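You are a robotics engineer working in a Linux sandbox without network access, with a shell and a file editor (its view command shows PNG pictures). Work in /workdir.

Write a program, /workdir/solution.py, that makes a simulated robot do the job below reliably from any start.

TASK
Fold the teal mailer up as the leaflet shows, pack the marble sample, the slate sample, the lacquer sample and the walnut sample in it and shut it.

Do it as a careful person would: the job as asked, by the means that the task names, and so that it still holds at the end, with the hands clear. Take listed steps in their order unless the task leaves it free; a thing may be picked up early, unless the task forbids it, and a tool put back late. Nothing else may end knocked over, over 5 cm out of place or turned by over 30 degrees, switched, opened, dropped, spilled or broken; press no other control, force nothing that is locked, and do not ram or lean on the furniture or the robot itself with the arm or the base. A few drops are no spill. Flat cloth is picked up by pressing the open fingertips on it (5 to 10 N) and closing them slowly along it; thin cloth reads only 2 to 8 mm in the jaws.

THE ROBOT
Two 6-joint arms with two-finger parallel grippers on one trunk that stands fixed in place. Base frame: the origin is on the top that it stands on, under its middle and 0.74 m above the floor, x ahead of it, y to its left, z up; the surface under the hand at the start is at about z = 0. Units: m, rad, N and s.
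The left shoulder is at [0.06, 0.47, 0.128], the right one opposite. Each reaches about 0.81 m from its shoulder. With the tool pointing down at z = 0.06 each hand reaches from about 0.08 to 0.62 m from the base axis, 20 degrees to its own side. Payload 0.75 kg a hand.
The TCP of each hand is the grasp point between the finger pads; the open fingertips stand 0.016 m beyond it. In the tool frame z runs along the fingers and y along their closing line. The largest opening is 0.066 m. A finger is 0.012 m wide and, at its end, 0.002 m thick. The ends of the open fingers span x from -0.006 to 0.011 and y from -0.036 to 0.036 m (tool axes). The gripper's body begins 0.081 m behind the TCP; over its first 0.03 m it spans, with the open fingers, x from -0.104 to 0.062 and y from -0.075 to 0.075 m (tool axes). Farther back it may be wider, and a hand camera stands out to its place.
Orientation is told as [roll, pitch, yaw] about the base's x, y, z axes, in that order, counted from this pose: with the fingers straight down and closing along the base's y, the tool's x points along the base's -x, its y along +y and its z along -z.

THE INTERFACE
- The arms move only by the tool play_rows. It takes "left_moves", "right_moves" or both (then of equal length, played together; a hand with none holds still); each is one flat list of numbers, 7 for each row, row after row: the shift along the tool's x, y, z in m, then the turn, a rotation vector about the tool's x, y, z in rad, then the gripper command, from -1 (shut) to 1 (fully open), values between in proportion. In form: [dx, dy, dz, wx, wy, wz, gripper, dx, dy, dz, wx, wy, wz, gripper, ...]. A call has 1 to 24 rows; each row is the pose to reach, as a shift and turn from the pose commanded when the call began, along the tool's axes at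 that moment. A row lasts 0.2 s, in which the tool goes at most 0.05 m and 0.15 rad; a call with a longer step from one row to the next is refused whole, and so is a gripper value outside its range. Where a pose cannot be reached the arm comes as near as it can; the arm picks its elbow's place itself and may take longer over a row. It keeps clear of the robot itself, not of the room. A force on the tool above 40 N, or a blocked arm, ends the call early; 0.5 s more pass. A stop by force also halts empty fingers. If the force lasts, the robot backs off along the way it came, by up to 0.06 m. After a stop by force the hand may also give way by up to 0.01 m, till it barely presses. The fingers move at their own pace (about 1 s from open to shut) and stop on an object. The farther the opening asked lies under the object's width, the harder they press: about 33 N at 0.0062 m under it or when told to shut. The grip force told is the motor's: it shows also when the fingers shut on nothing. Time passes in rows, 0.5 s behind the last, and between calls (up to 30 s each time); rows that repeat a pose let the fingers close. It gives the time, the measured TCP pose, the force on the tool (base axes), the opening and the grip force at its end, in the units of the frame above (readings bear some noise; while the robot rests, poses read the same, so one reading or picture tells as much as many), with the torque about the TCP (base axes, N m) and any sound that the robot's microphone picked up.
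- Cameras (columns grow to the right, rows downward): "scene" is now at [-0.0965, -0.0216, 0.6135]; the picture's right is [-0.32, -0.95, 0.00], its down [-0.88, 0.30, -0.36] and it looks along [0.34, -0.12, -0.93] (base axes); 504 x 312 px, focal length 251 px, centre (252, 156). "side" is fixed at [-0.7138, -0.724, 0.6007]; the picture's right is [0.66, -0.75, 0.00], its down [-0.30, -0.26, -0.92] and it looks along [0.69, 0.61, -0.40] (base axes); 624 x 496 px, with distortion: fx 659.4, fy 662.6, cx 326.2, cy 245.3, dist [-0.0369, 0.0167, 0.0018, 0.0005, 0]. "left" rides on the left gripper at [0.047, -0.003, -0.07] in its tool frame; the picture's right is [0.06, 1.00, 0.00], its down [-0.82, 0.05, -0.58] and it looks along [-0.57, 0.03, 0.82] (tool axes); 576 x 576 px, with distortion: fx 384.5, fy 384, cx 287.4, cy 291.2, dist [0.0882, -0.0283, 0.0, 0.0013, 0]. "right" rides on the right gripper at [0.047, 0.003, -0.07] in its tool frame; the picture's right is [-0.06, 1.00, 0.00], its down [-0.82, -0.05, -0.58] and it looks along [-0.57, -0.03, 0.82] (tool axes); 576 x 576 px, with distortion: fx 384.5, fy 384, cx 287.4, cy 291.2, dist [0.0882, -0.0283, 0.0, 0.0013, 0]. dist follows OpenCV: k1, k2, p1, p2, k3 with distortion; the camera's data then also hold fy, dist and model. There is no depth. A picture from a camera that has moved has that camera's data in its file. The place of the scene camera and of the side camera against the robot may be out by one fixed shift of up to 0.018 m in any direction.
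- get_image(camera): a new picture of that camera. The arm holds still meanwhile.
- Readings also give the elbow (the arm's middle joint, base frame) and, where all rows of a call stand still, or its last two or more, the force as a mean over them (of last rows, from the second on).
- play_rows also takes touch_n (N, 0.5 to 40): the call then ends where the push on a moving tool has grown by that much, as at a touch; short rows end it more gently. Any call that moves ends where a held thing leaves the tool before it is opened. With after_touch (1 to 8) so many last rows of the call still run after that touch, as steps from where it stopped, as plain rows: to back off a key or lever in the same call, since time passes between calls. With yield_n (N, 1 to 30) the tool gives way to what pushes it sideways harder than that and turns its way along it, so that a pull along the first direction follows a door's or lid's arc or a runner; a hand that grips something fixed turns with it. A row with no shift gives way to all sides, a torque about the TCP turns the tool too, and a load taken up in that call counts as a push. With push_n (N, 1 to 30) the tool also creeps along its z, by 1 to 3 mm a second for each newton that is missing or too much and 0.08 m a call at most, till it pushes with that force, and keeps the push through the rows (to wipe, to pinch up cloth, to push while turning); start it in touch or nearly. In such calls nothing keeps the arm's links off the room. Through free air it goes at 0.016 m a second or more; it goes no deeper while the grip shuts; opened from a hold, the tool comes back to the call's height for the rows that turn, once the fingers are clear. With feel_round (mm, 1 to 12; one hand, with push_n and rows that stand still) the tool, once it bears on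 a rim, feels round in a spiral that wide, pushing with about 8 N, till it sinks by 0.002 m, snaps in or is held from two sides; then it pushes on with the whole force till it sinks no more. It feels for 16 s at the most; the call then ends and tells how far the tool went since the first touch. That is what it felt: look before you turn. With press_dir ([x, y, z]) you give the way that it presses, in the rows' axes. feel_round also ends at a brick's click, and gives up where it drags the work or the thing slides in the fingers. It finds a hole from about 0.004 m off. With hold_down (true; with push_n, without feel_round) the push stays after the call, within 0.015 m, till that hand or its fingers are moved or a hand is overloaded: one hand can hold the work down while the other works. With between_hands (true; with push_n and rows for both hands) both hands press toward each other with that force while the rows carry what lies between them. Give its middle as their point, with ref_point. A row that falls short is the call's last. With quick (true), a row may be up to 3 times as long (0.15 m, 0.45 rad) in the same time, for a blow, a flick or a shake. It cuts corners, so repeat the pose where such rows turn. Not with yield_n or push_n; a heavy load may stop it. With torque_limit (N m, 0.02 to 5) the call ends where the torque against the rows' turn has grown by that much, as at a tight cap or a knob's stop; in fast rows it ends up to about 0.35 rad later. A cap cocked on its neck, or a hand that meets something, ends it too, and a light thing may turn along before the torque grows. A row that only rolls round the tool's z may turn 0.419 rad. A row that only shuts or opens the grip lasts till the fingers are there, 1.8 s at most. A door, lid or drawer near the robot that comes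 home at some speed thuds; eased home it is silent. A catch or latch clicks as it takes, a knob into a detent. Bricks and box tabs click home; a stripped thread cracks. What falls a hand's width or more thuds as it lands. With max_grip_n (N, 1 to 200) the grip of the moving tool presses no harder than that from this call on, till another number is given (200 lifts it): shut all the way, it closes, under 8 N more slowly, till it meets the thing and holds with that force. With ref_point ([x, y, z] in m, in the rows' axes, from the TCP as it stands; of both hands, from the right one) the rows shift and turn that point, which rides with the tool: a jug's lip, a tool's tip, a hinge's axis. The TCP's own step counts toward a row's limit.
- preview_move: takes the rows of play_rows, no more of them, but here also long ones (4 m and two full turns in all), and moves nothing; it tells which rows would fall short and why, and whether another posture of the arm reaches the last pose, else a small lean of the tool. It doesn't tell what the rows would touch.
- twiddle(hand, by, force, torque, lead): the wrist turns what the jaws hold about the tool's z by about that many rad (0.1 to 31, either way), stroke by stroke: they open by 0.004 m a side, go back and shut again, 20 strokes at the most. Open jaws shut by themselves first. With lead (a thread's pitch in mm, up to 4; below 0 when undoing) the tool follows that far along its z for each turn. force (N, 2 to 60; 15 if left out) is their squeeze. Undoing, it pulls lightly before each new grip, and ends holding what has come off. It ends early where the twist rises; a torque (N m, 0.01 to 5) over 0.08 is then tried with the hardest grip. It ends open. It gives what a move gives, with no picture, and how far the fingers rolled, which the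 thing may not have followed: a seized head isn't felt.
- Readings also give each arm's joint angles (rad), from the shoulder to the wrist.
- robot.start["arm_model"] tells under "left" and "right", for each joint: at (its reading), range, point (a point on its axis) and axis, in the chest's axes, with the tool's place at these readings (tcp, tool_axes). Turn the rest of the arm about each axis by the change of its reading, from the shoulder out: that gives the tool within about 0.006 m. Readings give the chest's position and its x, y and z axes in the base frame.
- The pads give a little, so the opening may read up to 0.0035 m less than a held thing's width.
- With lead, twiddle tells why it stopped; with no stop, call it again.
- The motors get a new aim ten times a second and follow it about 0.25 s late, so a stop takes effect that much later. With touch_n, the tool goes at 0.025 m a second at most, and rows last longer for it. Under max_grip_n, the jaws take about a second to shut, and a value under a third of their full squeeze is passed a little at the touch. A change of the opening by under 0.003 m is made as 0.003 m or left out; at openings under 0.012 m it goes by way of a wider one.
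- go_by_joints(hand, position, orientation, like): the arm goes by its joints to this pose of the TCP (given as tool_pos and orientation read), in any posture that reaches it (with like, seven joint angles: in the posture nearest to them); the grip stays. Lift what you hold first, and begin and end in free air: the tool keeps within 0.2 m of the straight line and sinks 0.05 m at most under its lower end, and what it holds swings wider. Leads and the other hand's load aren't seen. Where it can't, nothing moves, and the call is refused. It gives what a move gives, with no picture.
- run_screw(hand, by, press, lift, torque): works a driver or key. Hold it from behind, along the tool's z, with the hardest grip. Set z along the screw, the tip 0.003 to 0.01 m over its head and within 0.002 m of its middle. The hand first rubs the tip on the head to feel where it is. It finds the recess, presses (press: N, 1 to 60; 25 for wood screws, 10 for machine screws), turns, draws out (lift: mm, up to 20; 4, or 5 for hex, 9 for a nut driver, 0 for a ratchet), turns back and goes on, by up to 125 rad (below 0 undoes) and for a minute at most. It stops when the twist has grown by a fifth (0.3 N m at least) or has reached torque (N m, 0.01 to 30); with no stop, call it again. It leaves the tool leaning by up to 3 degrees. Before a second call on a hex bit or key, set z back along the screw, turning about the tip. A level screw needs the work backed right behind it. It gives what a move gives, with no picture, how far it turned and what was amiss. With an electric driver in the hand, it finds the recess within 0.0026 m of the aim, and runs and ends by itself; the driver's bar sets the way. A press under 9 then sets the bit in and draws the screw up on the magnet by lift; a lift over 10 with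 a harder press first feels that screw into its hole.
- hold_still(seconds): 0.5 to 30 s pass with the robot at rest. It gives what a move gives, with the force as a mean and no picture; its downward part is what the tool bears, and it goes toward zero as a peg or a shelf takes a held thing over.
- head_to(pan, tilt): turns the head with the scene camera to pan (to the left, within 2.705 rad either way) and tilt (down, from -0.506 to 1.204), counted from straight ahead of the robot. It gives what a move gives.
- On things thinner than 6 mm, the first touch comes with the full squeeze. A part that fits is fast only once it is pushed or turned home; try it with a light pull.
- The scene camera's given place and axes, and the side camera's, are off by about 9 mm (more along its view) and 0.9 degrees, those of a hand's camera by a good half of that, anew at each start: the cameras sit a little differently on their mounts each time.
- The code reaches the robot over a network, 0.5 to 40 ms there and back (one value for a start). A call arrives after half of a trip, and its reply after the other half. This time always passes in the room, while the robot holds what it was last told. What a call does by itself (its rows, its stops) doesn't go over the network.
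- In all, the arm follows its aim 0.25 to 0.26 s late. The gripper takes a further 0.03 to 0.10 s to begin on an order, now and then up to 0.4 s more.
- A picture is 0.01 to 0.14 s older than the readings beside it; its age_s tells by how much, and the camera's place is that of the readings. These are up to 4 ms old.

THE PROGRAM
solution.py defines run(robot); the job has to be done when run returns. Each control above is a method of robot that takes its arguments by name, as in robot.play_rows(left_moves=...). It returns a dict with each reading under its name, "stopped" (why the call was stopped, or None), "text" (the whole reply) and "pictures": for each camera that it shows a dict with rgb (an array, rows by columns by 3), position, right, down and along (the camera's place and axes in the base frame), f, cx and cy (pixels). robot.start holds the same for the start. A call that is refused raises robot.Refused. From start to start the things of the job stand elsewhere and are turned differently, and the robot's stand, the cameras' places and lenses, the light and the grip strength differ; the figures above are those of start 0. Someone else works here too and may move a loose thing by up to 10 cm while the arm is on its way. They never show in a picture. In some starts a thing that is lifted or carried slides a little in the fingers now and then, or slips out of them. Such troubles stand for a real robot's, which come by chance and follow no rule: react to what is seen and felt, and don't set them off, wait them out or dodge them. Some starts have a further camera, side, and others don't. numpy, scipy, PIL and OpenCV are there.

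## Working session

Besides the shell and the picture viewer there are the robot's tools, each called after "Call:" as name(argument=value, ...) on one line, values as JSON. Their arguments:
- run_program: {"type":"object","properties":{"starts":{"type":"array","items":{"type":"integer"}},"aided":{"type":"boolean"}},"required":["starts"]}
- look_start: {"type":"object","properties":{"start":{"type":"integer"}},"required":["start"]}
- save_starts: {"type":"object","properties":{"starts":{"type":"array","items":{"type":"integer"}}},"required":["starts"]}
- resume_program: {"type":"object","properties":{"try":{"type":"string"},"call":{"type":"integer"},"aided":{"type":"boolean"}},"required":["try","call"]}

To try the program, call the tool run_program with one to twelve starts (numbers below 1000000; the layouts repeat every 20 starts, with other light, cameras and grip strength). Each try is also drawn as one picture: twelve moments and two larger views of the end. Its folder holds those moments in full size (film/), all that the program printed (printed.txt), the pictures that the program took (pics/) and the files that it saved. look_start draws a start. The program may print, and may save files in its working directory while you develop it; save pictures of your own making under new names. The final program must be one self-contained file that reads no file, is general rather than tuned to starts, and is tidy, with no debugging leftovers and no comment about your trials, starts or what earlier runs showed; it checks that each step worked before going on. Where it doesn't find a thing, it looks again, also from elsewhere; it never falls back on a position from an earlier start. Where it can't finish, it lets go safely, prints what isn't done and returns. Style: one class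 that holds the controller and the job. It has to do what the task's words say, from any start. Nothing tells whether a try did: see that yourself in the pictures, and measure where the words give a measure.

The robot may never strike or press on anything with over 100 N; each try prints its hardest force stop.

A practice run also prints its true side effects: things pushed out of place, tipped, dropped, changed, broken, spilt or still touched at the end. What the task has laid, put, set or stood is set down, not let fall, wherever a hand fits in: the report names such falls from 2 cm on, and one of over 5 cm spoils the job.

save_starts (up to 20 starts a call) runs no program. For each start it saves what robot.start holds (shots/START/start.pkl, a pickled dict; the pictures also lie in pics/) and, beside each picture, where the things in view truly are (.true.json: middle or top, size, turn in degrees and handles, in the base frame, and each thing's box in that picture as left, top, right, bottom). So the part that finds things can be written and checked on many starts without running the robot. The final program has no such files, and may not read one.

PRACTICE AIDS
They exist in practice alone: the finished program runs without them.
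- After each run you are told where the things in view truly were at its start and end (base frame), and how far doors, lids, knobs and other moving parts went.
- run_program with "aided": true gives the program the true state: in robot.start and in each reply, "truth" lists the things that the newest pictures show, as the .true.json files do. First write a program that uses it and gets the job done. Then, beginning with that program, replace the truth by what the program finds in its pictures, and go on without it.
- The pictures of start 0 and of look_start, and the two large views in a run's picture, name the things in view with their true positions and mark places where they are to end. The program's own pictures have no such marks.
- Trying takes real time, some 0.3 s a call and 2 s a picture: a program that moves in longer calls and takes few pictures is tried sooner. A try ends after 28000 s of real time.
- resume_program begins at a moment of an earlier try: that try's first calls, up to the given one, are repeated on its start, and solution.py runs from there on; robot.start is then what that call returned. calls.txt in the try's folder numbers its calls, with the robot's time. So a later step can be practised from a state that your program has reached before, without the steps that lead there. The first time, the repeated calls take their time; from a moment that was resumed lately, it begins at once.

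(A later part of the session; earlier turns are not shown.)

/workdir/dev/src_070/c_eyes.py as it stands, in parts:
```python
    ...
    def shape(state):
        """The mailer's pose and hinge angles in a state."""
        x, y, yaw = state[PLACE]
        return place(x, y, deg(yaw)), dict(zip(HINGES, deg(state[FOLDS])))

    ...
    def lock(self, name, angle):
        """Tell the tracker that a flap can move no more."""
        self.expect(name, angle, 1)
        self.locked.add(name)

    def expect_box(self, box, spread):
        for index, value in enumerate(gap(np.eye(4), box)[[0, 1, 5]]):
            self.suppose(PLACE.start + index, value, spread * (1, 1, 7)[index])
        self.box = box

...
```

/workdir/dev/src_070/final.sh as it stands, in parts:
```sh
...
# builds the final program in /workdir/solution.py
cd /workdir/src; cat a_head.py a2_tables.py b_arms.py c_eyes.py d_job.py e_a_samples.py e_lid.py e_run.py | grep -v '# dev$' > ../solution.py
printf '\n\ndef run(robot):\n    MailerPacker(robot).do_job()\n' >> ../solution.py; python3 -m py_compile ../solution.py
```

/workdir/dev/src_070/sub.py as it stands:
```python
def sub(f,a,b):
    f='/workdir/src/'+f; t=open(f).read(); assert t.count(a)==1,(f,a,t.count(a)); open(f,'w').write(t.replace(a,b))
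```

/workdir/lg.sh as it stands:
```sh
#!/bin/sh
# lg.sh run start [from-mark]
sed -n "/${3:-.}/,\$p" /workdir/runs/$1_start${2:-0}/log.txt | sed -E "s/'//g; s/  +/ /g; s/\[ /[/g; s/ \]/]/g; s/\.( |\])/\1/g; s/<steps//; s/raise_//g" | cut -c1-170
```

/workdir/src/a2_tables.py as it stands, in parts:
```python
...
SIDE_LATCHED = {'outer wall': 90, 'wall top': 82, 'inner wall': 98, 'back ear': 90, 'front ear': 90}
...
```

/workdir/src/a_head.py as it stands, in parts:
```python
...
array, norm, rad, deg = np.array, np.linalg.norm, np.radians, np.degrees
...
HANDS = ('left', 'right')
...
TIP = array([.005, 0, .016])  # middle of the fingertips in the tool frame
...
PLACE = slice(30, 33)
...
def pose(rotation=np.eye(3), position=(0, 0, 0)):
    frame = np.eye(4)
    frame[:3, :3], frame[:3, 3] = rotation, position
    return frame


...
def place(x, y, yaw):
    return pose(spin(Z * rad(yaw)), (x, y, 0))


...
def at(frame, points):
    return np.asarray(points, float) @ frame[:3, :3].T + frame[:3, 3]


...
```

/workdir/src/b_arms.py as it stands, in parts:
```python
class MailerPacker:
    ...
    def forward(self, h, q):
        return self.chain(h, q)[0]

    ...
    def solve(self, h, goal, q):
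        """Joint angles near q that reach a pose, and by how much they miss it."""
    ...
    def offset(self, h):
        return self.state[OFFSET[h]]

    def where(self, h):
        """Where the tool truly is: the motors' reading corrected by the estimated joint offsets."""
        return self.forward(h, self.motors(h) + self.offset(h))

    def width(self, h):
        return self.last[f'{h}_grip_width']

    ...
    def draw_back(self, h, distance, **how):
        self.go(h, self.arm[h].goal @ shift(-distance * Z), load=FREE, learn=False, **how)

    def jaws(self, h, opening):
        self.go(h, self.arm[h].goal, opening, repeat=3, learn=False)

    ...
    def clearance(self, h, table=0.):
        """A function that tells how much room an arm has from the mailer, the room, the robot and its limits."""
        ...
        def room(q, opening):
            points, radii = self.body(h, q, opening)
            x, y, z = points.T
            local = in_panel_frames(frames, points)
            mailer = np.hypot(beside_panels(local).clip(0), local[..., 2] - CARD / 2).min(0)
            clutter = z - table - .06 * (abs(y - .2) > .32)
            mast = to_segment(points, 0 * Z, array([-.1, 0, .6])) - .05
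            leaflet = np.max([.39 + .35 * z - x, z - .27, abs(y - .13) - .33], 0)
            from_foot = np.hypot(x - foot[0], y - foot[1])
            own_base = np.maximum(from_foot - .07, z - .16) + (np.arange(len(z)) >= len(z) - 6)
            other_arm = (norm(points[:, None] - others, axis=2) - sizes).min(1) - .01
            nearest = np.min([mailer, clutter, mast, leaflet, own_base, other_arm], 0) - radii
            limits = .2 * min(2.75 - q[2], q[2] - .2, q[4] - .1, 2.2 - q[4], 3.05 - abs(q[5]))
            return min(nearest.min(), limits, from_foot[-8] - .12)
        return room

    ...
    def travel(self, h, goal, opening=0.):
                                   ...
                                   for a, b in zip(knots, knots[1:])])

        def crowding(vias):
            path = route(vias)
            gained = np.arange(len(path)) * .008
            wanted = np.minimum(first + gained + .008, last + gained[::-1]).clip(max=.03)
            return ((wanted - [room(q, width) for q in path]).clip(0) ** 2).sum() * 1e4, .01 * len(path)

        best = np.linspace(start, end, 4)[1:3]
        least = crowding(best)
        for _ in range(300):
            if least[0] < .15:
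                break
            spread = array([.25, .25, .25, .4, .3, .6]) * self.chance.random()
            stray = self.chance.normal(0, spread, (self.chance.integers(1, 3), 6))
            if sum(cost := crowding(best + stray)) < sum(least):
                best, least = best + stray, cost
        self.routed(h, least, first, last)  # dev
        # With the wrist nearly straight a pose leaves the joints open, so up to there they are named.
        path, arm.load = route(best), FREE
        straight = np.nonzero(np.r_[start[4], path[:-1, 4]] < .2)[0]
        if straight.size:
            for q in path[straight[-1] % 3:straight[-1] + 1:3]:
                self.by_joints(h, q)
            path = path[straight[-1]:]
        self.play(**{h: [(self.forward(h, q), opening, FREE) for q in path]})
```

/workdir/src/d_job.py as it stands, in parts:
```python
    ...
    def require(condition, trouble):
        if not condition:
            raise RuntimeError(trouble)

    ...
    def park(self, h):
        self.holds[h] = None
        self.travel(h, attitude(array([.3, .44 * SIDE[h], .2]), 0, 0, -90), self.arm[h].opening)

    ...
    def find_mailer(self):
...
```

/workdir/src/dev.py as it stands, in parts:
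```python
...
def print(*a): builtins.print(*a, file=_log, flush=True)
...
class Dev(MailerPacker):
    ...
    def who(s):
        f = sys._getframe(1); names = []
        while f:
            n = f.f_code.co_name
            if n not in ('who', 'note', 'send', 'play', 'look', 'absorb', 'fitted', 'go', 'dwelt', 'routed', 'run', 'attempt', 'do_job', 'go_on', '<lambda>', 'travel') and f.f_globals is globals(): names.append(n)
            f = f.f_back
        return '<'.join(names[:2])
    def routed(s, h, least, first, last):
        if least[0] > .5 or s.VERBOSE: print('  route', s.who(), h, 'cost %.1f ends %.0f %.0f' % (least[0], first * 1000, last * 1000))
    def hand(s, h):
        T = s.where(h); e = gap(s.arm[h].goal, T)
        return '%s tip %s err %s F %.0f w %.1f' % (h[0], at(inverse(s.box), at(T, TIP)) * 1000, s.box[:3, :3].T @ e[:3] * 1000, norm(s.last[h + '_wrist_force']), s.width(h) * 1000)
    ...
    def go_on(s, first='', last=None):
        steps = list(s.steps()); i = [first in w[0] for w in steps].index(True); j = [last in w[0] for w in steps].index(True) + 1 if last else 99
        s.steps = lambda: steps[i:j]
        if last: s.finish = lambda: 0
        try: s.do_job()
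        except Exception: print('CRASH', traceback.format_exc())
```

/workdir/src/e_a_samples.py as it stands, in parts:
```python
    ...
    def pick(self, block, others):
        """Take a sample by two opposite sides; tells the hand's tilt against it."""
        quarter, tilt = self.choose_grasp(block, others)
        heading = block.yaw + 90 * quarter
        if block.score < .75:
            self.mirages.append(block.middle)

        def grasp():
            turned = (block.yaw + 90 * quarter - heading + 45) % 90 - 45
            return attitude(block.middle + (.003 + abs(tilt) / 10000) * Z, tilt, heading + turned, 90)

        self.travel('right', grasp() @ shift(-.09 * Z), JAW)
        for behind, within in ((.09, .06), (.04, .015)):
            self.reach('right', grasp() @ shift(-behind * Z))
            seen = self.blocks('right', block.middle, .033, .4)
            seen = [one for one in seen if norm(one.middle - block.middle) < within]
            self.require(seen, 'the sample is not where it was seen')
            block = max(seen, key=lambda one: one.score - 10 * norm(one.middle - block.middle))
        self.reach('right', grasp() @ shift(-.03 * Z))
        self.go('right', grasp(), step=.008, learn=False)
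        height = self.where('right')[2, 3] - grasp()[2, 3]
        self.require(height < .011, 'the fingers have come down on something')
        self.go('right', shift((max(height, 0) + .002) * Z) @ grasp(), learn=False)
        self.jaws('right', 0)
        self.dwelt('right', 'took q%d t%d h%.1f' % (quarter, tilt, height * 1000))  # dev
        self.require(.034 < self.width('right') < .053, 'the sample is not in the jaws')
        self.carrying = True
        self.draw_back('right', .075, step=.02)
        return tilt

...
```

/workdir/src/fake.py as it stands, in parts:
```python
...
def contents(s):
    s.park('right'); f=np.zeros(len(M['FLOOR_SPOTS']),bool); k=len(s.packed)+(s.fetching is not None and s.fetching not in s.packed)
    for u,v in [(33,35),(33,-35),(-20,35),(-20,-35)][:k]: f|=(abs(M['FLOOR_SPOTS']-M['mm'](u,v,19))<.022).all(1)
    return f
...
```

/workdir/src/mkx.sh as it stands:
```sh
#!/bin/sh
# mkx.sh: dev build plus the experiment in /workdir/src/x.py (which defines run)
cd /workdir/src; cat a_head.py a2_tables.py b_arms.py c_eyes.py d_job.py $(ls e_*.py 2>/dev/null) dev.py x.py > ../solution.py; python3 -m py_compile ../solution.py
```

Call:
resume_program(try="081_start125", call=289, aided=true)

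```text
start 125: the program ran to its end; ended at 603 s after 135 calls; force stops 3, the hardest at 40 N; side effects: mailer front is still touched; picture: runs/085_start125/film.png
truly, at the start (base frame, m): teal mailer middle [0.035, 0.182, 0.002], turned -72.0 degrees; marble sample middle [0.161, -0.223, 0.014], turned 9.0 degrees; teal mailer inside top [0.039, 0.183, 0.003], turned -72.0 degrees; slate sample middle [0.229, -0.121, 0.014], turned 9.0 degrees; lacquer sample middle [0.239, -0.215, 0.014], turned 3.0 degrees; walnut sample middle [0.151, -0.129, 0.014], turned 3.0 degrees; blue pyjama top middle [0.324, -0.4, 0.029], its own corners (two of the hem, then the upper outer ends) [[0.372, -0.42, 0.002], [0.306, -0.414, 0.001], [0.238, -0.42, 0.001], [0.389, -0.362, 0.001]], the middle of its top edge [0.269, -0.385, 0.022], 20% lying open; teal mailer right lid wing middle [0.246, 0.134, 0.002], turned to 0.0 degrees (shut 90.0, open 0.0); mailer leaflet middle [0.544, 0.041, 0.133], turned -90.0 degrees; teal mailer tuck flap middle [0.294, 0.266, 0.002], turned to -0.0 degrees (shut 90.0, open 0.0); teal mailer right back ear middle [0.16, 0.094, 0.002], turned to 0.0 degrees (shut 90.0, open 0.0); teal mailer lid middle [0.211, 0.239, 0.002], turned to -0.0 degrees (shut 90.0, open 0.0); teal mailer back wall middle [0.124, 0.21, 0.002], turned to -0.0 degrees (shut 90.0, open 0.0); sample board middle [0.195, -0.172, 0.005], turned 6.0 degrees; teal mailer right wall top middle [0.086, 0.025, 0.002], turned to 0.0 degrees (shut 90.0, open 0.0); teal mailer right inner wall middle [0.097, -0.008, 0.002], turned to 0.0 degrees (shut 90.0, open 0.0)
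truly, at the end (base frame, m): teal mailer middle [0.269, 0.192, 0.002], turned -89.0 degrees; marble sample middle [0.161, -0.223, 0.014], turned 9.0 degrees; teal mailer inside top [0.273, 0.192, 0.003], turned -89.0 degrees; slate sample middle [0.229, -0.121, 0.014], turned 9.0 degrees; lacquer sample middle [0.239, -0.215, 0.014], turned 3.0 degrees; walnut sample middle [0.151, -0.129, 0.014], turned 3.0 degrees; teal mailer right wall top middle [0.271, 0.097, 0.065], turned to 78.8 degrees (shut 90.0, open 0.0); teal mailer front wall middle [0.208, 0.192, 0.033], turned to 89.7 degrees (shut 90.0, open 0.0); teal mailer left front ear middle [0.2, 0.313, 0.032], turned to -11.8 degrees (shut 90.0, open 0.0); teal mailer right front ear middle [0.237, 0.097, 0.032], turned to 89.6 degrees (shut 90.0, open 0.0); teal mailer right inner wall middle [0.271, 0.101, 0.035], turned to 100.4 degrees (shut 90.0, open 0.0); teal mailer right outer wall middle [0.271, 0.094, 0.033], turned to 89.7 degrees (shut 90.0, open 0.0); teal mailer right back ear middle [0.306, 0.098, 0.033], turned to 89.5 degrees (shut 90.0, open 0.0); teal mailer left outer wall middle [0.268, 0.322, 0.002], turned to 0.4 degrees (shut 90.0, open 0.0); teal mailer right lid wing middle [0.336, 0.083, 0.125], turned to 1.3 degrees (shut 90.0, open 0.0); teal mailer left wall top middle [0.267, 0.357, 0.002], turned to -0.0 degrees (shut 90.0, open 0.0)
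truly, parts that move: teal mailer right lid wing turns from 90 (shut) to 0 (open) degrees: 0 at the start, 0 to 4.9 on the way, 1.3 at the end; teal mailer tuck flap turns from 90 (shut) to 0 (open) degrees: -0 at the start, -1 to -0 on the way, -1 at the end; teal mailer right back ear turns from 90 (shut) to 0 (open) degrees: 0 at the start, 0 to 127.8 on the way, 89.5 at the end; teal mailer lid turns from 90 (shut) to 0 (open) degrees: -0 at the start, -0.2 to 1.5 on the way, 0.9 at the end; teal mailer back wall turns from 90 (shut) to 0 (open) degrees: -0 at the start, -0 to 92.2 on the way, 87.8 at the end; teal mailer right wall top turns from 90 (shut) to 0 (open) degrees: 0 at the start, 0 to 89.9 on the way, 78.8 at the end; teal mailer right inner wall turns from 90 (shut) to 0 (open) degrees: 0 at the start, 0 to 123.7 on the way, 100.4 at the end; teal mailer front wall turns from 90 (shut) to 0 (open) degrees: 89.4 at the start, 87.3 to 91.8 on the way, 89.7 at the end
```

```bash
cd /workdir; ./lg.sh 085 125 'start_side<fold_side .27' | tail -n +6 | cut -c1-150
```

```text
 !! 356 roll<roll stopped in row 5 (right hand): the force on the tool passed its limit at 40 N (the readings are from after the stop)
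 at 357 (90, 70, 35) lift 0.0 r tip [-11.4 -99.8 54] err [8.5 -5.3 5.6] F 33 w 24.2
 at 358 (90, 90, 35) lift 0.0 r tip [-7.1 -98.7 51.4] err [12.5 -5.7 10.5] F 36 w 30.1
 !! 359 roll<roll stopped in row 3 (right hand): the force on the tool passed its limit at 40 N (the readings are from after the stop)
 at 360 (90, 90, 35) lift 0.0 r tip [0.3 -97.1 46.4] err [19.7 -6.8 12.2] F 39 w 35.6
L 362 roll_side<fold_side [280 205 5] e [1.1 0.2 0] s76 rwat 1(+89) rowa 92(-7) rfe 145(-61) rbe 124(-39) 
Trying to fold the right wall: the right wall shoves the mailer instead of bending.
L 371 regroup [276 199 2] e [0.9 1.2 -0.2] s63 l54 r56 riwa 34(-17) rwat 1(+17) rowa 58(-2) rfe 91(-7) fwa 87(-2) rbe 86(-3) 
L 377 regroup [277 198 2] e [1 0.4 -0.3] s73 bwa 85(+0) 
L 380 approach<grip_front_wall [276 198 2] e [0.8 0.5 -0.2] s70 l60 rfe 91(-7) 
L 385 grip_front_wall<hold_for [278 198 1] e [1 0.6 0.1] s70 rfe 91(-7) 
L 388 carry<hold_for [269 189 0] e [1.2 -0.1 0.2] s71 rfe 91(-7) 
 at 397 (45, 2, 26) lift 0.0 r tip [-19 -156.3 44.8] err [0.5 -0.1 0.9] F 4 w 22.9
 at 398 (70, 4, 28) lift -1.2 r tip [-21.1 -129.6 57.9] err [-1.1 0.2 -0.1] F 6 w 22.9
 at 399 (90, 10, 30) lift -0.7 r tip [-20.4 -106.1 62.2] err [-0.3 -1.7 -0.3] F 13 w 22.9
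 at 400 (90, 45, 35) lift -0.7 r tip [-18.9 -98.7 59.7] err [1.2 -0.2 -0.9] F 19 w 23.5
 at 401 (90, 70, 35) lift -0.7 r tip [-18.6 -95.6 56.7] err [1.3 -1 0.1] F 23 w 24.4
 at 402 (90, 90, 35) lift -0.7 r tip [-17.7 -95 54.3] err [2.3 -1.7 5.3] F 38 w 29.0
 !! 403 roll<roll stopped in row 3 (right hand): the force on the tool passed its limit at 40 N (the readings are from after the stop)
 at 404 (90, 90, 35) lift -0.7 r tip [-15.1 -88.9 48.7] err [4.7 1.6 6.3] F 14 w 38.9
L 406 roll_side<fold_side [271 194 1] e [0.8 -1.4 -0.4] s81 rwat 78(+12) rowa 91(-2) rfe 107(-25) riwa 43(-7) rbe 93(-9) fwa 91(-3) 
 at 407 (90, 89, 37) lift 0.0 r tip [-20.7 -91.2 49.4] err [-3.4 -0.7 -1.3] F 6 w 25.7
 at 408 (90, 88, 42) lift 0.0 r tip [-20.1 -86.3 48.5] err [-7.2 1.4 -0.9] F 14 w 25.5
 at 409 (90, 88, 50) lift 0.0 r tip [-14.1 -78.9 37.9] err [-3.5 2.3 4.7] F 13 w 38.3
 !! 410 roll<roll stopped in row 6 (right hand): the held thing left the tool
 at 411 (90, 90, 68) lift 0.0 r tip [-13.2 -86.4 34.7] err [-3.5 2 2.1] F 13 w 23.1
 at 415 trimmed r tip [-12 -87.2 34.3] err [-2.4 1.4 1.7] F 14 w 22.9
 at 416 pinched r tip [-12.6 -92.8 38.9] err [-3 2.3 3.2] F 13 w 13.4
 at 417 level r tip [-13.9 -95.7 36.9] err [-4.2 -0.6 4.5] F 18 w 8.6
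 !! 418 pinch_side<fold_side heard: click, click
 at 418 dragged r tip [-12.8 -95.6 31.6] err [-3.1 -0.6 9.1] F 20 w 9.2
L 422 fold_side [270 192 1] e [1 -0.5 -0.1] s79 r91 rfe 90(+0) riwa 100(-2) rbe 90(+0) 
MARK fold_the_right_wall call 423 t 601.6
MARK take_the_hands_away call 424 t 602.6
The mailer is packed and shut.
```

```bash
cd /workdir; grep -h "^Trying" runs/0{67,70,81}_*/log.txt | sed 's/^Trying to //' | sort | uniq -c | sort -rn; grep -h "held thing" runs/0{67,70,81}_*/log.txt | awk '{print $3}' | sort | uniq -c; python3 st.py 081 | cut -c1-220
```

```text
      6 fold the right wall: the right wall springs open again.
      5 shut the lid: the lid does not stay shut.
      3 raise the front wall: the right hand cannot get there.
      3 fold the right wall: the left hand cannot get there.
      2 pack the lacquer sample: the fingers have come down on something.
      2 pack the lacquer sample: it found no way there; nothing moved.
      1 pack the walnut sample: the sample is not where it was seen.
      1 pack the walnut sample: the sample is not in the jaws.
      1 pack the marble sample: the fingers have come down on something.
      1 fold the right wall: the right wall does not come up.
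      1 fold the right wall: the right hand has run into something.
      1 draw_back<shut_lid
      6 reach<pinch_side
     77 roll<fold_side
      1 shut_lid
081_start111 pry rb22 fw14 ri27 li25 | sweep 86 91 86 93 83 82 | pinch  p13.6 l8.4** d8.8 | p13.8 l8.4** d9.0 | straighten 1 | maxF 35
      !! 506 roll<roll_side stopped in row 6 (left hand): the force on the tool passed its limit at 40 N (the readings are from after the stop)
081_start112 pry rb18 fw15 ri24 li23 | sweep 86 92 86 83 84 82 | pinch  p14.0 l8.7** d9.2 | p14.0 l9.5 p14.0 l8.7** d9.0 | straighten 1 | maxF 39
      !! 335 roll<roll_side stopped in row 3 (right hand): the force on the tool passed its limit at 40 N (the readings are from after the stop)
081_start113 pry rb20 fw16 ri22 li23 | sweep 85 92 88 83 83 83 | pinch  p13.4 l8.4** d9.2 | p13.7 l8.6** d9.1 | straighten 1 | maxF 25
      route park<contents right cost 1.2 ends 24 111
081_start116 pry rb21 fw13 ri22 li21 | sweep 86 91 84 82 82 82 | pinch  p13.5** l8.7 | p13.5 l8.6** d9.1 | straighten 1 | maxF 27
      route approach<sweep left cost 1.1 ends 31 5
081_start120 pry rb20 fw15 ri26 li21 | sweep 88 91 87 81 82 84 | pinch  p13.9 l9.4 p14.5 l8.7** d9.4 | p14.1 l8.8** d9.2 | straighten 1 | maxF 36
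      !! 340 roll<roll_side stopped in row 5 (right hand): the force on the tool passed its limit at 40 N (the readings are from after the stop)
081_start121 pry rb22 fw15 ri23 li22 | sweep 86 92 83 86 83 82 | pinch  p14.5 l8.6 d8.9 p14.2 l8.3 d8.6 p14.2 l8.3 d8.6 p14.2 l8.3 d8.6 p14.2 l8.6 d8.9 p14.2 l8.6 d8.9 p13.9 l8.6** d9.2 | p13.9** l8.6 | straighten 1 | ma
      Trying to fold the right wall: the right wall springs open again.
081_start123 pry rb22 0 fw14 ri23 li19 | sweep 88 90 86 85 82 83 | pinch  p13.0 l8.4** d8.8 | p13.2 l8.4** d9.0 | straighten 1 | maxF 27
      !! 200 pry<raise_front_wall stopped in row 2 (left hand): the force on the tool passed its limit at 40 N (the readings are from after the stop)
081_start125 pry rb19 fw15 ri23 | sweep 86 91 | pinch  | | straighten 1 | maxF 38
      !! 356 roll<roll_side stopped in row 6 (right hand): the force on the tool passed its limit at 40 N (the readings are from after the stop)
      !! 359 roll<roll_side stopped in row 3 (right hand): the force on the tool passed its limit at 40 N (the readings are from after the stop)
      !! 360 roll<roll_side stopped in row 3 (right hand): the force on the tool passed its limit at 40 N (the readings are from after the stop)
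      !! 370 reach<pinch_side stopped in row 1 (right hand): the force on the tool passed its limit at 43 N (the readings are from after the stop)
      Trying to fold the right wall: the right hand has run into something.
      route park<regroup left cost 1.0 ends 19 50
      RAW out of reach, approached as far as the arm can: row 12 (row 12: the arm would meet the robot's body; short by 0.014 m and 0.105 rad) / right_tool_
      !! 387 approach<grip_front_wall left hand short: row 12 (row 12: the arm would meet the robot's body; short by 0.014 m and 0.105 rad)
      Trying to fold the right wall: the left hand cannot get there.
      RAW out of reach, approached as far as the arm can: row 20 (row 20: the arm would meet the robot's body; short by 0.009 m and 0.052 rad) / right_tool_
      !! 401 approach<grip_front_wall left hand short: row 20 (row 20: the arm would meet the robot's body; short by 0.009 m and 0.052 rad)
      Trying to fold the right wall: the left hand cannot get there.
      RAW out of reach, approached as far as the arm can: row 13 (row 13: the arm would meet the robot's body; short by 0.013 m and 0.105 rad) / right_tool_
      !! 416 approach<grip_front_wall left hand short: row 13 (row 13: the arm would meet the robot's body; short by 0.013 m and 0.105 rad)
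      Trying to fold the right wall: the left hand cannot get there.
      Not done: fold the right wall; fold in the left ears; fold the left wall; bring the mailer to the samples; pack the marble sample; pack the slate samp
081_start128 pry rb22 fw16 ri26 li22 | sweep 87 93 86 83 83 82 | pinch  p13.4** l8.9 | p13.9 l9.1** d8.9 | straighten 1 | maxF 35
081_start135 pry rb21 fw14 ri24 li11 li21 | sweep 88 93 86 84 83 85 | pinch  p13.4 l8.5** d8.8 | p13.3 l8.5** d8.8 | straighten 1 | maxF 29
      !! 99 slide<lay_straight stopped in row 4 (right hand): the force on the tool passed its limit at 40 N (the readings are from after the stop)
081_start137 pry rb19 fw15 ri25 li22 | sweep 88 93 89 85 83 83 | pinch  p13.5 l8.3** d8.9 | p13.5 l8.3** d8.9 | straighten 1 | maxF 37
      !! 350 roll<roll_side stopped in row 5 (right hand): the force on the tool passed its limit at 40 N (the readings are from after the stop)
081_start138 pry rb22 fw15 ri24 li21 | sweep 85 92 87 84 82 83 | pinch  p13.3 l8.6** d9.4 | p14.0** l8.6 | straighten 1 | maxF 25
      route approach<sweep left cost 1.2 ends 27 4
      Trying to pack the walnut sample: the sample is not in the jaws.
```

```bash
cd /workdir/src; cat > x.py <<'E'
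class Ex(Dev):
    def __init__(s, robot):
        Dev.__init__(s, robot)
        r = np.random.default_rng(int(abs(sum(robot.start['left_tool_pos']) + sum(robot.start['right_tool_pos'])) * 1e4))
        s.drop = [int(r.integers(4)), r.uniform(.15, 1)]; a = r.uniform(0, 6.28); s.jolt = [int(r.integers(2)), r.uniform(.04, .1) * array([np.cos(a), np.sin(a), 0]) + Z * r.uniform(-.3, .3)]
    def travel(s, h, goal, opening=0.):
        Dev.travel(s, h, goal, opening)
        if s.jolt and s.who().startswith('approach') and not any(s.holds.values()):
            s.state[PLACE] += s.jolt[1]; s.box = s.shape(s.state)[0]; print('JOLT', s.jolt[1] * 1000); s.jolt = None
    def play(s, **paths):
        if s.carrying and s.drop and s.drop[0] == len(s.packed) and s.who().startswith('approach'):
            rows = paths['right'][:max(1, int(len(paths['right']) * s.drop[1]))]; s.drop = None; s.carrying = False
            Dev.play(s, right=rows + [(rows[-1][0], s.width('right') + .008, None)] * 3); s.jaws('right', 0)
            print('DROP at', at(s.where('right'), TIP) * 1000, s.hand('right'))
            raise RuntimeError('the sample has slipped out of the fingers')
        Dev.play(s, **paths)
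def run(robot):
    Ex(robot).go_on()
E
./mkx.sh; OMP_NUM_THREADS=1 timeout 550 python3 fake.py 3 2>&1 | grep -E "JOLT|DROP|CRASH|Trying|Not done|Error|time" | cut -c1-200
```

```text
JOLT [31.6 71.8 31.8]
DROP at [120.6 -37.8 331.1] r tip [-119.4 -107.8  331.1] err [-0.2 -0.1  0.7] F 0 w 1.8
Trying to pack the slate sample: the sample has slipped out of the fingers.
Trying to shut the lid: the lid does not stay shut.
Trying to shut the lid: the lid does not stay shut.
Trying to shut the lid: the lid does not stay shut.
Trying to shut the lid: the lid does not stay shut.
Not done: shut the lid.
time 1095
```

```bash
cd /workdir/src; cat fake.py | cut -c1-220 | head -70; nproc
```

```text
"""dry run: ideal arm, looks believe the expectations. usage: fake.py layout"""
import pickle,numpy as np,sys,os,json,glob
sys.path[:0]=['/workdir/src','/workdir/dev']
from scipy.spatial.transform import Rotation
import plan
from lay import L
n=int(sys.argv[1]) if len(sys.argv)>1 else 0
os.makedirs('/tmp/fk%d'%n,exist_ok=True); src=open('/workdir/solution.py').read(); os.chdir('/tmp/fk%d'%n)
M={}; exec(compile(src,'solution.py','exec'),M); D=M['Dev']; HANDS=M['HANDS']
real_absorb=M['MailerPacker'].absorb; count=[0]
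def absorb(s,views,drift):
    count[0]+=1
    if count[0]<4 and not RES: st=s.state.copy(),s.doubt.copy(); real_absorb(s,views,drift); s.state,s.doubt=st
    if count[0]==1 and not RES: m=L[n]['teal mailer']; s.expect_box(M['place'](*m['centre'][:2],m['yaw']+90),.001)
    s.box,s.angle=s.shape(s.state); s.agreement={v.camera:1 for v in views}
    for h in HANDS: s.arm[h].goal=s.forward(h,s.arm[h].q+s.offset(h))
D.absorb=absorb; D.dwelt=lambda *a:0; D.bear=M['MailerPacker'].bear
snap=D.snap
D.snap=lambda s,c: snap(s,c) if count[0]<4 else M['SimpleNamespace'](camera=c)
RES=[]
def blocks(s,camera,middle,reach,least=0):
    out=[M['SimpleNamespace'](middle=np.r_[L[n][k+' sample']['centre'][:2],0],yaw=L[n][k+' sample']['yaw'],score=.9,tone=np.array(M['SAMPLES'][k])) for k in M['SAMPLES'] if k not in s.packed]
    return [b for b in out if abs(b.middle[:2]-middle[:2]).max()<reach]
def contents(s):
    s.park('right'); f=np.zeros(len(M['FLOOR_SPOTS']),bool); k=len(s.packed)+(s.fetching is not None and s.fetching not in s.packed)
    for u,v in [(33,35),(33,-35),(-20,35),(-20,-35)][:k]: f|=(abs(M['FLOOR_SPOTS']-M['mm'](u,v,19))<.022).all(1)
    return f
D.blocks=blocks; D.contents=contents; D.counted=lambda *a:0
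class Fake:
    class Refused(Exception): pass
    def __init__(s):
        s.start=pickle.load(open('/workdir/shots/%d/start.pkl'%n,'rb')); s.st=dict(s.start); s.st['text']=''; s.st['stopped']=None; s.j=None
    def bind(s,j):
        s.j=j; s.T={h:j.arm[h].aim for h in HANDS}; s.q={h:j.arm[h].q for h in HANDS}; s.w={h:j.arm[h].opening for h in HANDS}; s.st.update(j.last); s.st['text']=''; s.st['stopped']=None
    def preview_move(s,**k): return {'text':'every row is in reach'}
    def head_to(s,**k): return dict(s.st)
    def get_image(s,camera): return {'pictures':s.start['pictures']}
    def hold_still(s,seconds): assert .5<=seconds<=30; s.st['time_s']+=seconds; return dict(s.st)
    def go_by_joints(s,hand,position,orientation,like):
        j=s.j; h=hand; s.q[h]=np.delete(like,2); s.T[h]=M['pose'](Rotation.from_euler('xyz',orientation).as_matrix()@np.diag([-1.,1,-1]),position); assert abs(M['gap'](s.T[h],j.forward(h,s.q[h]))).max()<1e-6
        M['print']('JOINTS',j.who(),np.round(s.q[h],2)); return s.play_rows(**{h+'_moves':[0]*6+[s.w[h]/.033-1]})
    def play_rows(s,**k):
        j=s.j; T0=dict(s.T); R={h:np.reshape(k[h+'_moves'],(-1,7)) for h in s.T if h+'_moves' in k}; worst={}; who=j.who()
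        for i in range(len(next(iter(R.values())))):
            for h in R:
                r=R[h][i]; T=T0[h]@M['pose'](M['spin'](r[3:6]),r[:3]); d=M['gap'](s.T[h],T); assert np.linalg.norm(d[:3])<.05 and np.linalg.norm(d[3:])<.15
                s.T[h]=T; s.q[h],e=j.solve(h,T,s.q[h]); s.w[h]=(r[6]+1)*.033
                if e>.003: worst[h[0]+':fakeik']=-e*1000
            if i%2==0 and os.environ.get('CLEAR'):
                H={h:(j.forward(h,s.q[h]+j.offset(h)-j.arm[h].lead),s.w[h]) for h in s.T}
                for d,w in plan.check(j.box,j.angle,H,seeds=s.q)[0]:
                    if (w[0] in ''.join(h[0] for h in R) or 'hand' in w) and not(w[2:4] in('f+','f-') and d>-5): worst[w]=min(worst.get(w,99),d)
        bad=sorted((d,w) for w,d in worst.items() if d<2)
        if bad: M['print']('CLEAR',who,plan.fmt(bad,3))
        for h in R:
            q=s.q[h]-j.arm[h].lead*(1 if j.arm[h].load.any() else .9); T=j.forward(h,q)
            s.st[h+'_tool_pos']=list(T[:3,3]); s.st[h+'_orientation']=Rotation.from_matrix(T[:3,:3]@np.diag([-1.,1,-1])).as_euler('xyz')
            s.st[h+'_joint angles']=np.insert(q,2,0); s.st[h+"_wrist_force"]=[0,0,0]; s.st[h+"_grip_width"]=max(s.w[h],.049 if j.carrying or 'pick' in who else .0018)
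        s.st['time_s']+=.5+.2*len(R[h]); j.clicks+=2*('pinch_side' in who)
        return dict(s.st)
F=Fake(); init=D.__init__
def init2(s,robot,resume=None):
    init(s,robot,resume); F.bind(s)
    if resume: RES.append(1)
D.__init__=init2
M['run'](F); last=None
for l in open('log.txt'):
    if l!=last and not l.startswith('MARK'): print(l.rstrip()[:170])
    last=l
print('time %.0f'%F.st['time_s'])
2
```

```bash
cd /workdir/src; cp x.py /tmp/x_drop.py; cat > x.py <<'E'
class Ex(Dev):
    def play(s, **paths):
        if s.carrying and s.who().startswith('approach'): print('CARRY', len(paths['right']), 'rows, top %.0f' % (1000 * max(at(g, TIP)[2] for g, *_ in paths['right'])), 'low %.0f' % (1000 * min(at(g, TIP)[2] for g, *_ in paths['right'])))
        Dev.play(s, **paths)
def run(robot):
    j = Ex(robot); j.find_mailer(); j.expect_box(place(.24, .07, 0), .002)
    for n in ('front wall', 'back wall'): j.lock(n, 90)
    for h in HANDS:
        for n, a in SIDE_LATCHED.items(): j.lock(f'{h} {n}', a)
        j.park(h)
    j.filled = j.contents(); j.go_on('marble', 'walnut')
E
./mkx.sh; t() { for n in $*; do OMP_NUM_THREADS=1 python3 fake.py $n 2>&1 | grep -E "CARRY|route|CRASH|Trying|Not done|Error" | sed 's/CARRY//; s/ rows,//' | tr '\n' '|' | cut -c1-250; echo; done; }; (t 0 1 2 3 4 > /tmp/a.txt & t 5 7 11 13 18 > /tmp/b.txt; wait); cat /tmp/a.txt /tmp/b.txt
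```

```text
 19 top 148 low 90| 19 top 187 low 95| 25 top 197 low 89| 20 top 188 low 86|

 20 top 338 low 98| 12 top 109 low 86| 18 top 135 low 90| 12 top 100 low 84|

 25 top 461 low 101| 13 top 156 low 97| 17 top 241 low 96| 20 top 483 low 98|

 19 top 147 low 90| 34 top 561 low 93| 18 top 218 low 95|  route park<arrived right cost 1.2 ends 23 111| 12 top 101 low 85|

 25 top 527 low 104| 12 top 109 low 86| 18 top 288 low 102| 17 top 188 low 96|

 17 top 145 low 90| 11 top 129 low 87| 18 top 197 low 86| 12 top 100 low 84|

 29 top 127 low 84| 12 top 108 low 86| 19 top 154 low 92| 12 top 99 low 84|

 23 top 444 low 106| 13 top 152 low 97| 29 top 569 low 91| 19 top 167 low 91|

 18 top 124 low 88| 15 top 167 low 88| 19 top 123 low 88| 22 top 170 low 92|

 26 top 359 low 99| 9 top 106 low 85| 28 top 281 low 102| 28 top 420 low 98|
```

```bash
cd /workdir/src; PYTHONPATH=. python3 - <<'E'
from sub import sub
sub('b_arms.py', '''            return min(nearest.min(), limits, from_foot[-8] - .12)
''', '''            ceiling = .18 - z[0] if self.carrying else 1  # what may slip is carried low
            return min(nearest.min(), limits, ceiling, from_foot[-8] - .12)
''')
sub('e_a_samples.py', "self.draw_back('right', .075, step=.02)", "self.draw_back('right', .09, step=.02)")
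E
./mkx.sh; t() { for n in $*; do OMP_NUM_THREADS=1 python3 fake.py $n 2>&1 | grep -E "CARRY|route|CRASH|Trying|Not done|Error" | sed 's/CARRY//; s/ rows,//' | tr '\n' '|' | cut -c1-250; done; }; (t 0 1 2 3 4 5 6 7 8 9 > /tmp/a.txt & t 10 11 12 13 14 15 16 17 18 19 > /tmp/b.txt; wait); cat /tmp/a.txt /tmp/b.txt
```

```text
 15 top 139 low 105| 15 top 146 low 102| 24 top 139 low 102| 17 top 125 low 97|
 17 top 141 low 93| 12 top 115 low 101| 17 top 146 low 87| 12 top 106 low 98|
 13 top 145 low 101| 12 top 114 low 88|  route approach<put right cost 1.3 ends 29 23| 21 top 127 low 97| 14 top 110 low 96|
 16 top 117 low 102| 20 top 128 low 101| 17 top 129 low 93| 12 top 108 low 98|
 11 top 127 low 100| 12 top 116 low 101| 12 top 112 low 100| 16 top 143 low 96|
 15 top 115 low 101| 9 top 106 low 95| 20 top 147 low 99| 12 top 107 low 98|  route park<arrived right cost 1.0 ends 23 111|
 16 top 130 low 101| 29 top 119 low 98| 17 top 140 low 102| 12 top 105 low 98|
 30 top 126 low 96| 12 top 113 low 100| 20 top 136 low 87| 12 top 105 low 98|
 21 top 128 low 101| 24 top 119 low 98| 18 top 133 low 99| 24 top 148 low 93|
 30 top 114 low 97| 27 top 122 low 97| 30 top 134 low 100| 10 top 111 low 98|  route park<arrived right cost 1.0 ends 23 111|
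 15 top 145 low 104| 16 top 137 low 101| 18 top 112 low 86| 15 top 137 low 98|
 17 top 116 low 99| 12 top 118 low 91| 28 top 142 low 91| 16 top 138 low 95|
 20 top 142 low 96| 18 top 121 low 100| 18 top 111 low 95| 21 top 129 low 98|
 15 top 133 low 104| 13 top 140 low 95| 18 top 140 low 104| 16 top 133 low 98|
 18 top 119 low 99| 15 top 115 low 100| 21 top 144 low 97| 18 top 115 low 98|
 20 top 129 low 95| 15 top 134 low 104| 22 top 118 low 97| 30 top 121 low 98|
  route approach<put right cost 253.9 ends 22 25| 25 top 113 low 89| 21 top 125 low 100| 18 top 126 low 97| 20 top 116 low 98|
 24 top 121 low 98| 28 top 138 low 102| 27 top 130 low 100| 19 top 138 low 94|
  route approach<put right cost 7.6 ends 34 25| 25 top 154 low 102| 9 top 108 low 99| 30 top 124 low 92| 28 top 123 low 91|
 16 top 146 low 104| 21 top 116 low 94| 24 top 125 low 100| 16 top 145 low 102|
```

```bash
cd /workdir/src; cat > x.py <<'E'
class Ex(Dev):
    def play(s, **paths):
        if s.carrying and s.who().startswith('approach') and not s.packed:
            room = s.clearance('right'); q = s.arm['right'].q + s.offset('right')
            for g, *_ in paths['right'][::2]:
                q = s.solve('right', g, q)[0]; print('CARRY', (at(g, TIP) * 1000).round(), deg(q).round(), 'room %.0f' % (room(q, .05) * 1000))
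        Dev.play(s, **paths)
def run(robot):
    j = Ex(robot); j.find_mailer(); j.expect_box(place(.24, .07, 0), .002)
    for n in ('front wall', 'back wall'): j.lock(n, 90)
    for h in HANDS:
        for n, a in SIDE_LATCHED.items(): j.lock(f'{h} {n}', a)
        j.park(h)
    j.filled = j.contents(); j.go_on('marble', 'marble')
E
./mkx.sh; for n in 16 18; do OMP_NUM_THREADS=1 python3 fake.py $n 2>&1 | grep -E "CARRY|route|CRASH|Trying|Not done|Error"; done
```

```text
  route approach<put right cost 253.9 ends 22 25
CARRY [ -38. -314.   92.] [143.  -8. 130. -17.  86. -29.] room 29
CARRY [ -75. -286.  104.] [142.   0. 119. -16.  90. -33.] room 40
CARRY [-109. -258.  111.] [141.   8. 108. -16.  94. -36.] room 46
CARRY [-141. -231.  113.] [141.  15.  96. -15.  98. -40.] room 47
CARRY [-170. -205.  111.] [140.  23.  85. -14. 103. -44.] room 44
CARRY [-195. -182.  105.] [139.  31.  74. -14. 107. -47.] room 36
CARRY [-213. -134.   98.] [133.  36.  63.  -7. 105. -61.] room 43
CARRY [-224.  -81.   95.] [127.  41.  52.  -1. 103. -74.] room 72
CARRY [-152.  -11.   91.] [118.  42.  50.  -5.  98. -79.] room 26
CARRY [-65.  46.  89.] [108.  42.  49. -10.  93. -83.] room -45
CARRY [34. 86. 91.] [ 98.  43.  48. -14.  88. -87.] room -47
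CARRY [142. 106.  97.] [ 89.  44.  47. -18.  83. -92.] room 3
CARRY [254. 105. 105.] [ 79.  45.  45. -23.  77. -96.] room 25
  route approach<put right cost 7.6 ends 34 25
CARRY [ 265. -191.  102.] [ 53.   0. 111.  -0.  68. 117.] room 41
CARRY [ 267. -154.  115.] [ 56.   4. 103.  -1.  70.  99.] room 34
CARRY [ 264. -118.  127.] [60.  8. 96. -1. 72. 81.] room 15
CARRY [257. -82. 139.] [63. 12. 88. -2. 74. 63.] room 27
CARRY [247. -48. 149.] [67. 16. 80. -2. 77. 45.] room 22
CARRY [226. -19. 153.] [70. 20. 74. -1. 79. 27.] room 15
CARRY [195.   5. 151.] [74. 24. 68.  1. 82.  9.] room 22
CARRY [162.  25. 148.] [77. 28. 63.  3. 85. -9.] room 25
CARRY [127.  43. 145.] [ 81.  32.  57.   5.  88. -27.] room 28
CARRY [ 90.  57. 140.] [ 84.  35.  52.   7.  91. -44.] room 20
CARRY [146.  76. 124.] [ 83.  38.  49.  -3.  87. -62.] room 53
CARRY [201.  92. 114.] [ 81.  42.  47. -12.  82. -79.] room 45
CARRY [254. 105. 110.] [ 79.  45.  44. -22.  78. -97.] room 25
```

```bash
cd /workdir/src; PYTHONPATH=. python3 - <<'E'
from sub import sub
sub('b_arms.py', '''        best = np.linspace(start, end, 4)[1:3]
        least = crowding(best)
        for _ in range(300):
''', '''        by_joint = np.linspace(start, end, 4)[1:3]
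        line = np.linspace(self.forward(h, start), goal, 4)[1:3, :3, 3] + .03 * Z
        by_line = array([self.solve(h, pose(self.forward(h, q)[:3, :3], spot), q)[0] for q, spot in zip(by_joint, line)])
        best = min(by_joint, by_line, key=lambda vias: sum(crowding(vias)))
        least = crowding(best)
        for _ in range(400):
''')
E
cat > x.py <<'E'
class Ex(Dev):
    def play(s, **paths):
        if s.carrying and s.who().startswith('approach'): print('CARRY %.0f' % (1000 * max(at(g, TIP)[2] for g, *_ in paths['right'])))
        Dev.play(s, **paths)
def run(robot):
    Ex(robot).go_on('', 'tuck flap')
E
./mkx.sh; t() { for n in $*; do echo -n "$n: "; OMP_NUM_THREADS=1 python3 fake.py $n 2>&1 | grep -E "CARRY|route|CRASH|Trying|Not done|Error" | sed 's/CARRY//; s/  route//' | tr '\n' '|' | cut -c1-300; echo; done; }; time (t 0 1 2 3 4 5 6 7 8 9 > /tmp/a.txt & t 10 11 12 13 14 15 16 17 18 19 > /tmp/b.txt; wait); cat /tmp/a.txt /tmp/b.txt | grep .
```

```text
0:  128| 140| 139| 134|
1:  121| 115| 143| 106|
2:  133| 129| 134| 101|
3:  136| 136| 136| 128|
4:  124| 133| 112| 138|
5:  136| 106| 142| 128|
6:  138| 113| 128| 128|
7:  126| 132| 112| 105|
8:  134| 133| 140| 137|
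9:  133| 106| 134| 127|
10:  145| 129| 115| 127|
11:  145| 133| 125| 143|
12:  140| 121| 110| 130|
13:  133| 125| 133| 119|
14:  134| 129| 134| 114|
15:  145| 134| 141| 121|
16:  142| 132| 126| 145|
17:  135| 132| 130| 115|
18:  125| 108| 138| 124|
19:  135| 132| 125| 129|
real	1m54.399s
user	3m43.103s
sys	0m2.517s
```

```bash
cd /workdir; grep -h "  route" runs/0{67,70,81}_*/log.txt | awk '{print $5, $2}' | sort -rn | head -8; cd src; PYTHONPATH=. python3 - <<'E'
from sub import sub
sub('b_arms.py', '''        self.routed(h, least, first, last)  # dev
''', '''        self.routed(h, least, first, last)  # dev
        self.require(least[0] < 50, f'the {h} hand finds no clear way')
''')
sub('b_arms.py', '''        by_line = array([self.solve(h, pose(self.forward(h, q)[:3, :3], spot), q)[0] for q, spot in zip(by_joint, line)])
''', '''        by_line = array([self.solve(h, pose(self.forward(h, q)[:3, :3], xyz), q)[0] for q, xyz in zip(by_joint, line)])
''')
E
cp /tmp/x_drop.py x.py; ./mkx.sh; OMP_NUM_THREADS=1 timeout 550 python3 fake.py 16 2>&1 | grep -E "JOLT|DROP|CRASH|Trying|route|Not done|Error|time" | cut -c1-200
```

```text
1.2 park<contents
1.2 approach<sweep
1.2 approach<put
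1.1 approach<sweep
1.0 park<regroup
1.0 approach<grip_lid
1.0 approach<grip_lid
1.0 approach<grip_lid
JOLT [-86.8  37.5  13.5]
DROP at [ 153.4 -141.5  120.6] r tip [ -86.6 -211.5  120.6] err [ 0.2  0.2 -0.1] F 0 w 1.8
Trying to pack the lacquer sample: the sample has slipped out of the fingers.
Trying to shut the lid: the lid does not stay shut.
Trying to shut the lid: the lid does not stay shut.
Trying to shut the lid: the lid does not stay shut.
Trying to shut the lid: the lid does not stay shut.
Not done: shut the lid.
time 1070
```

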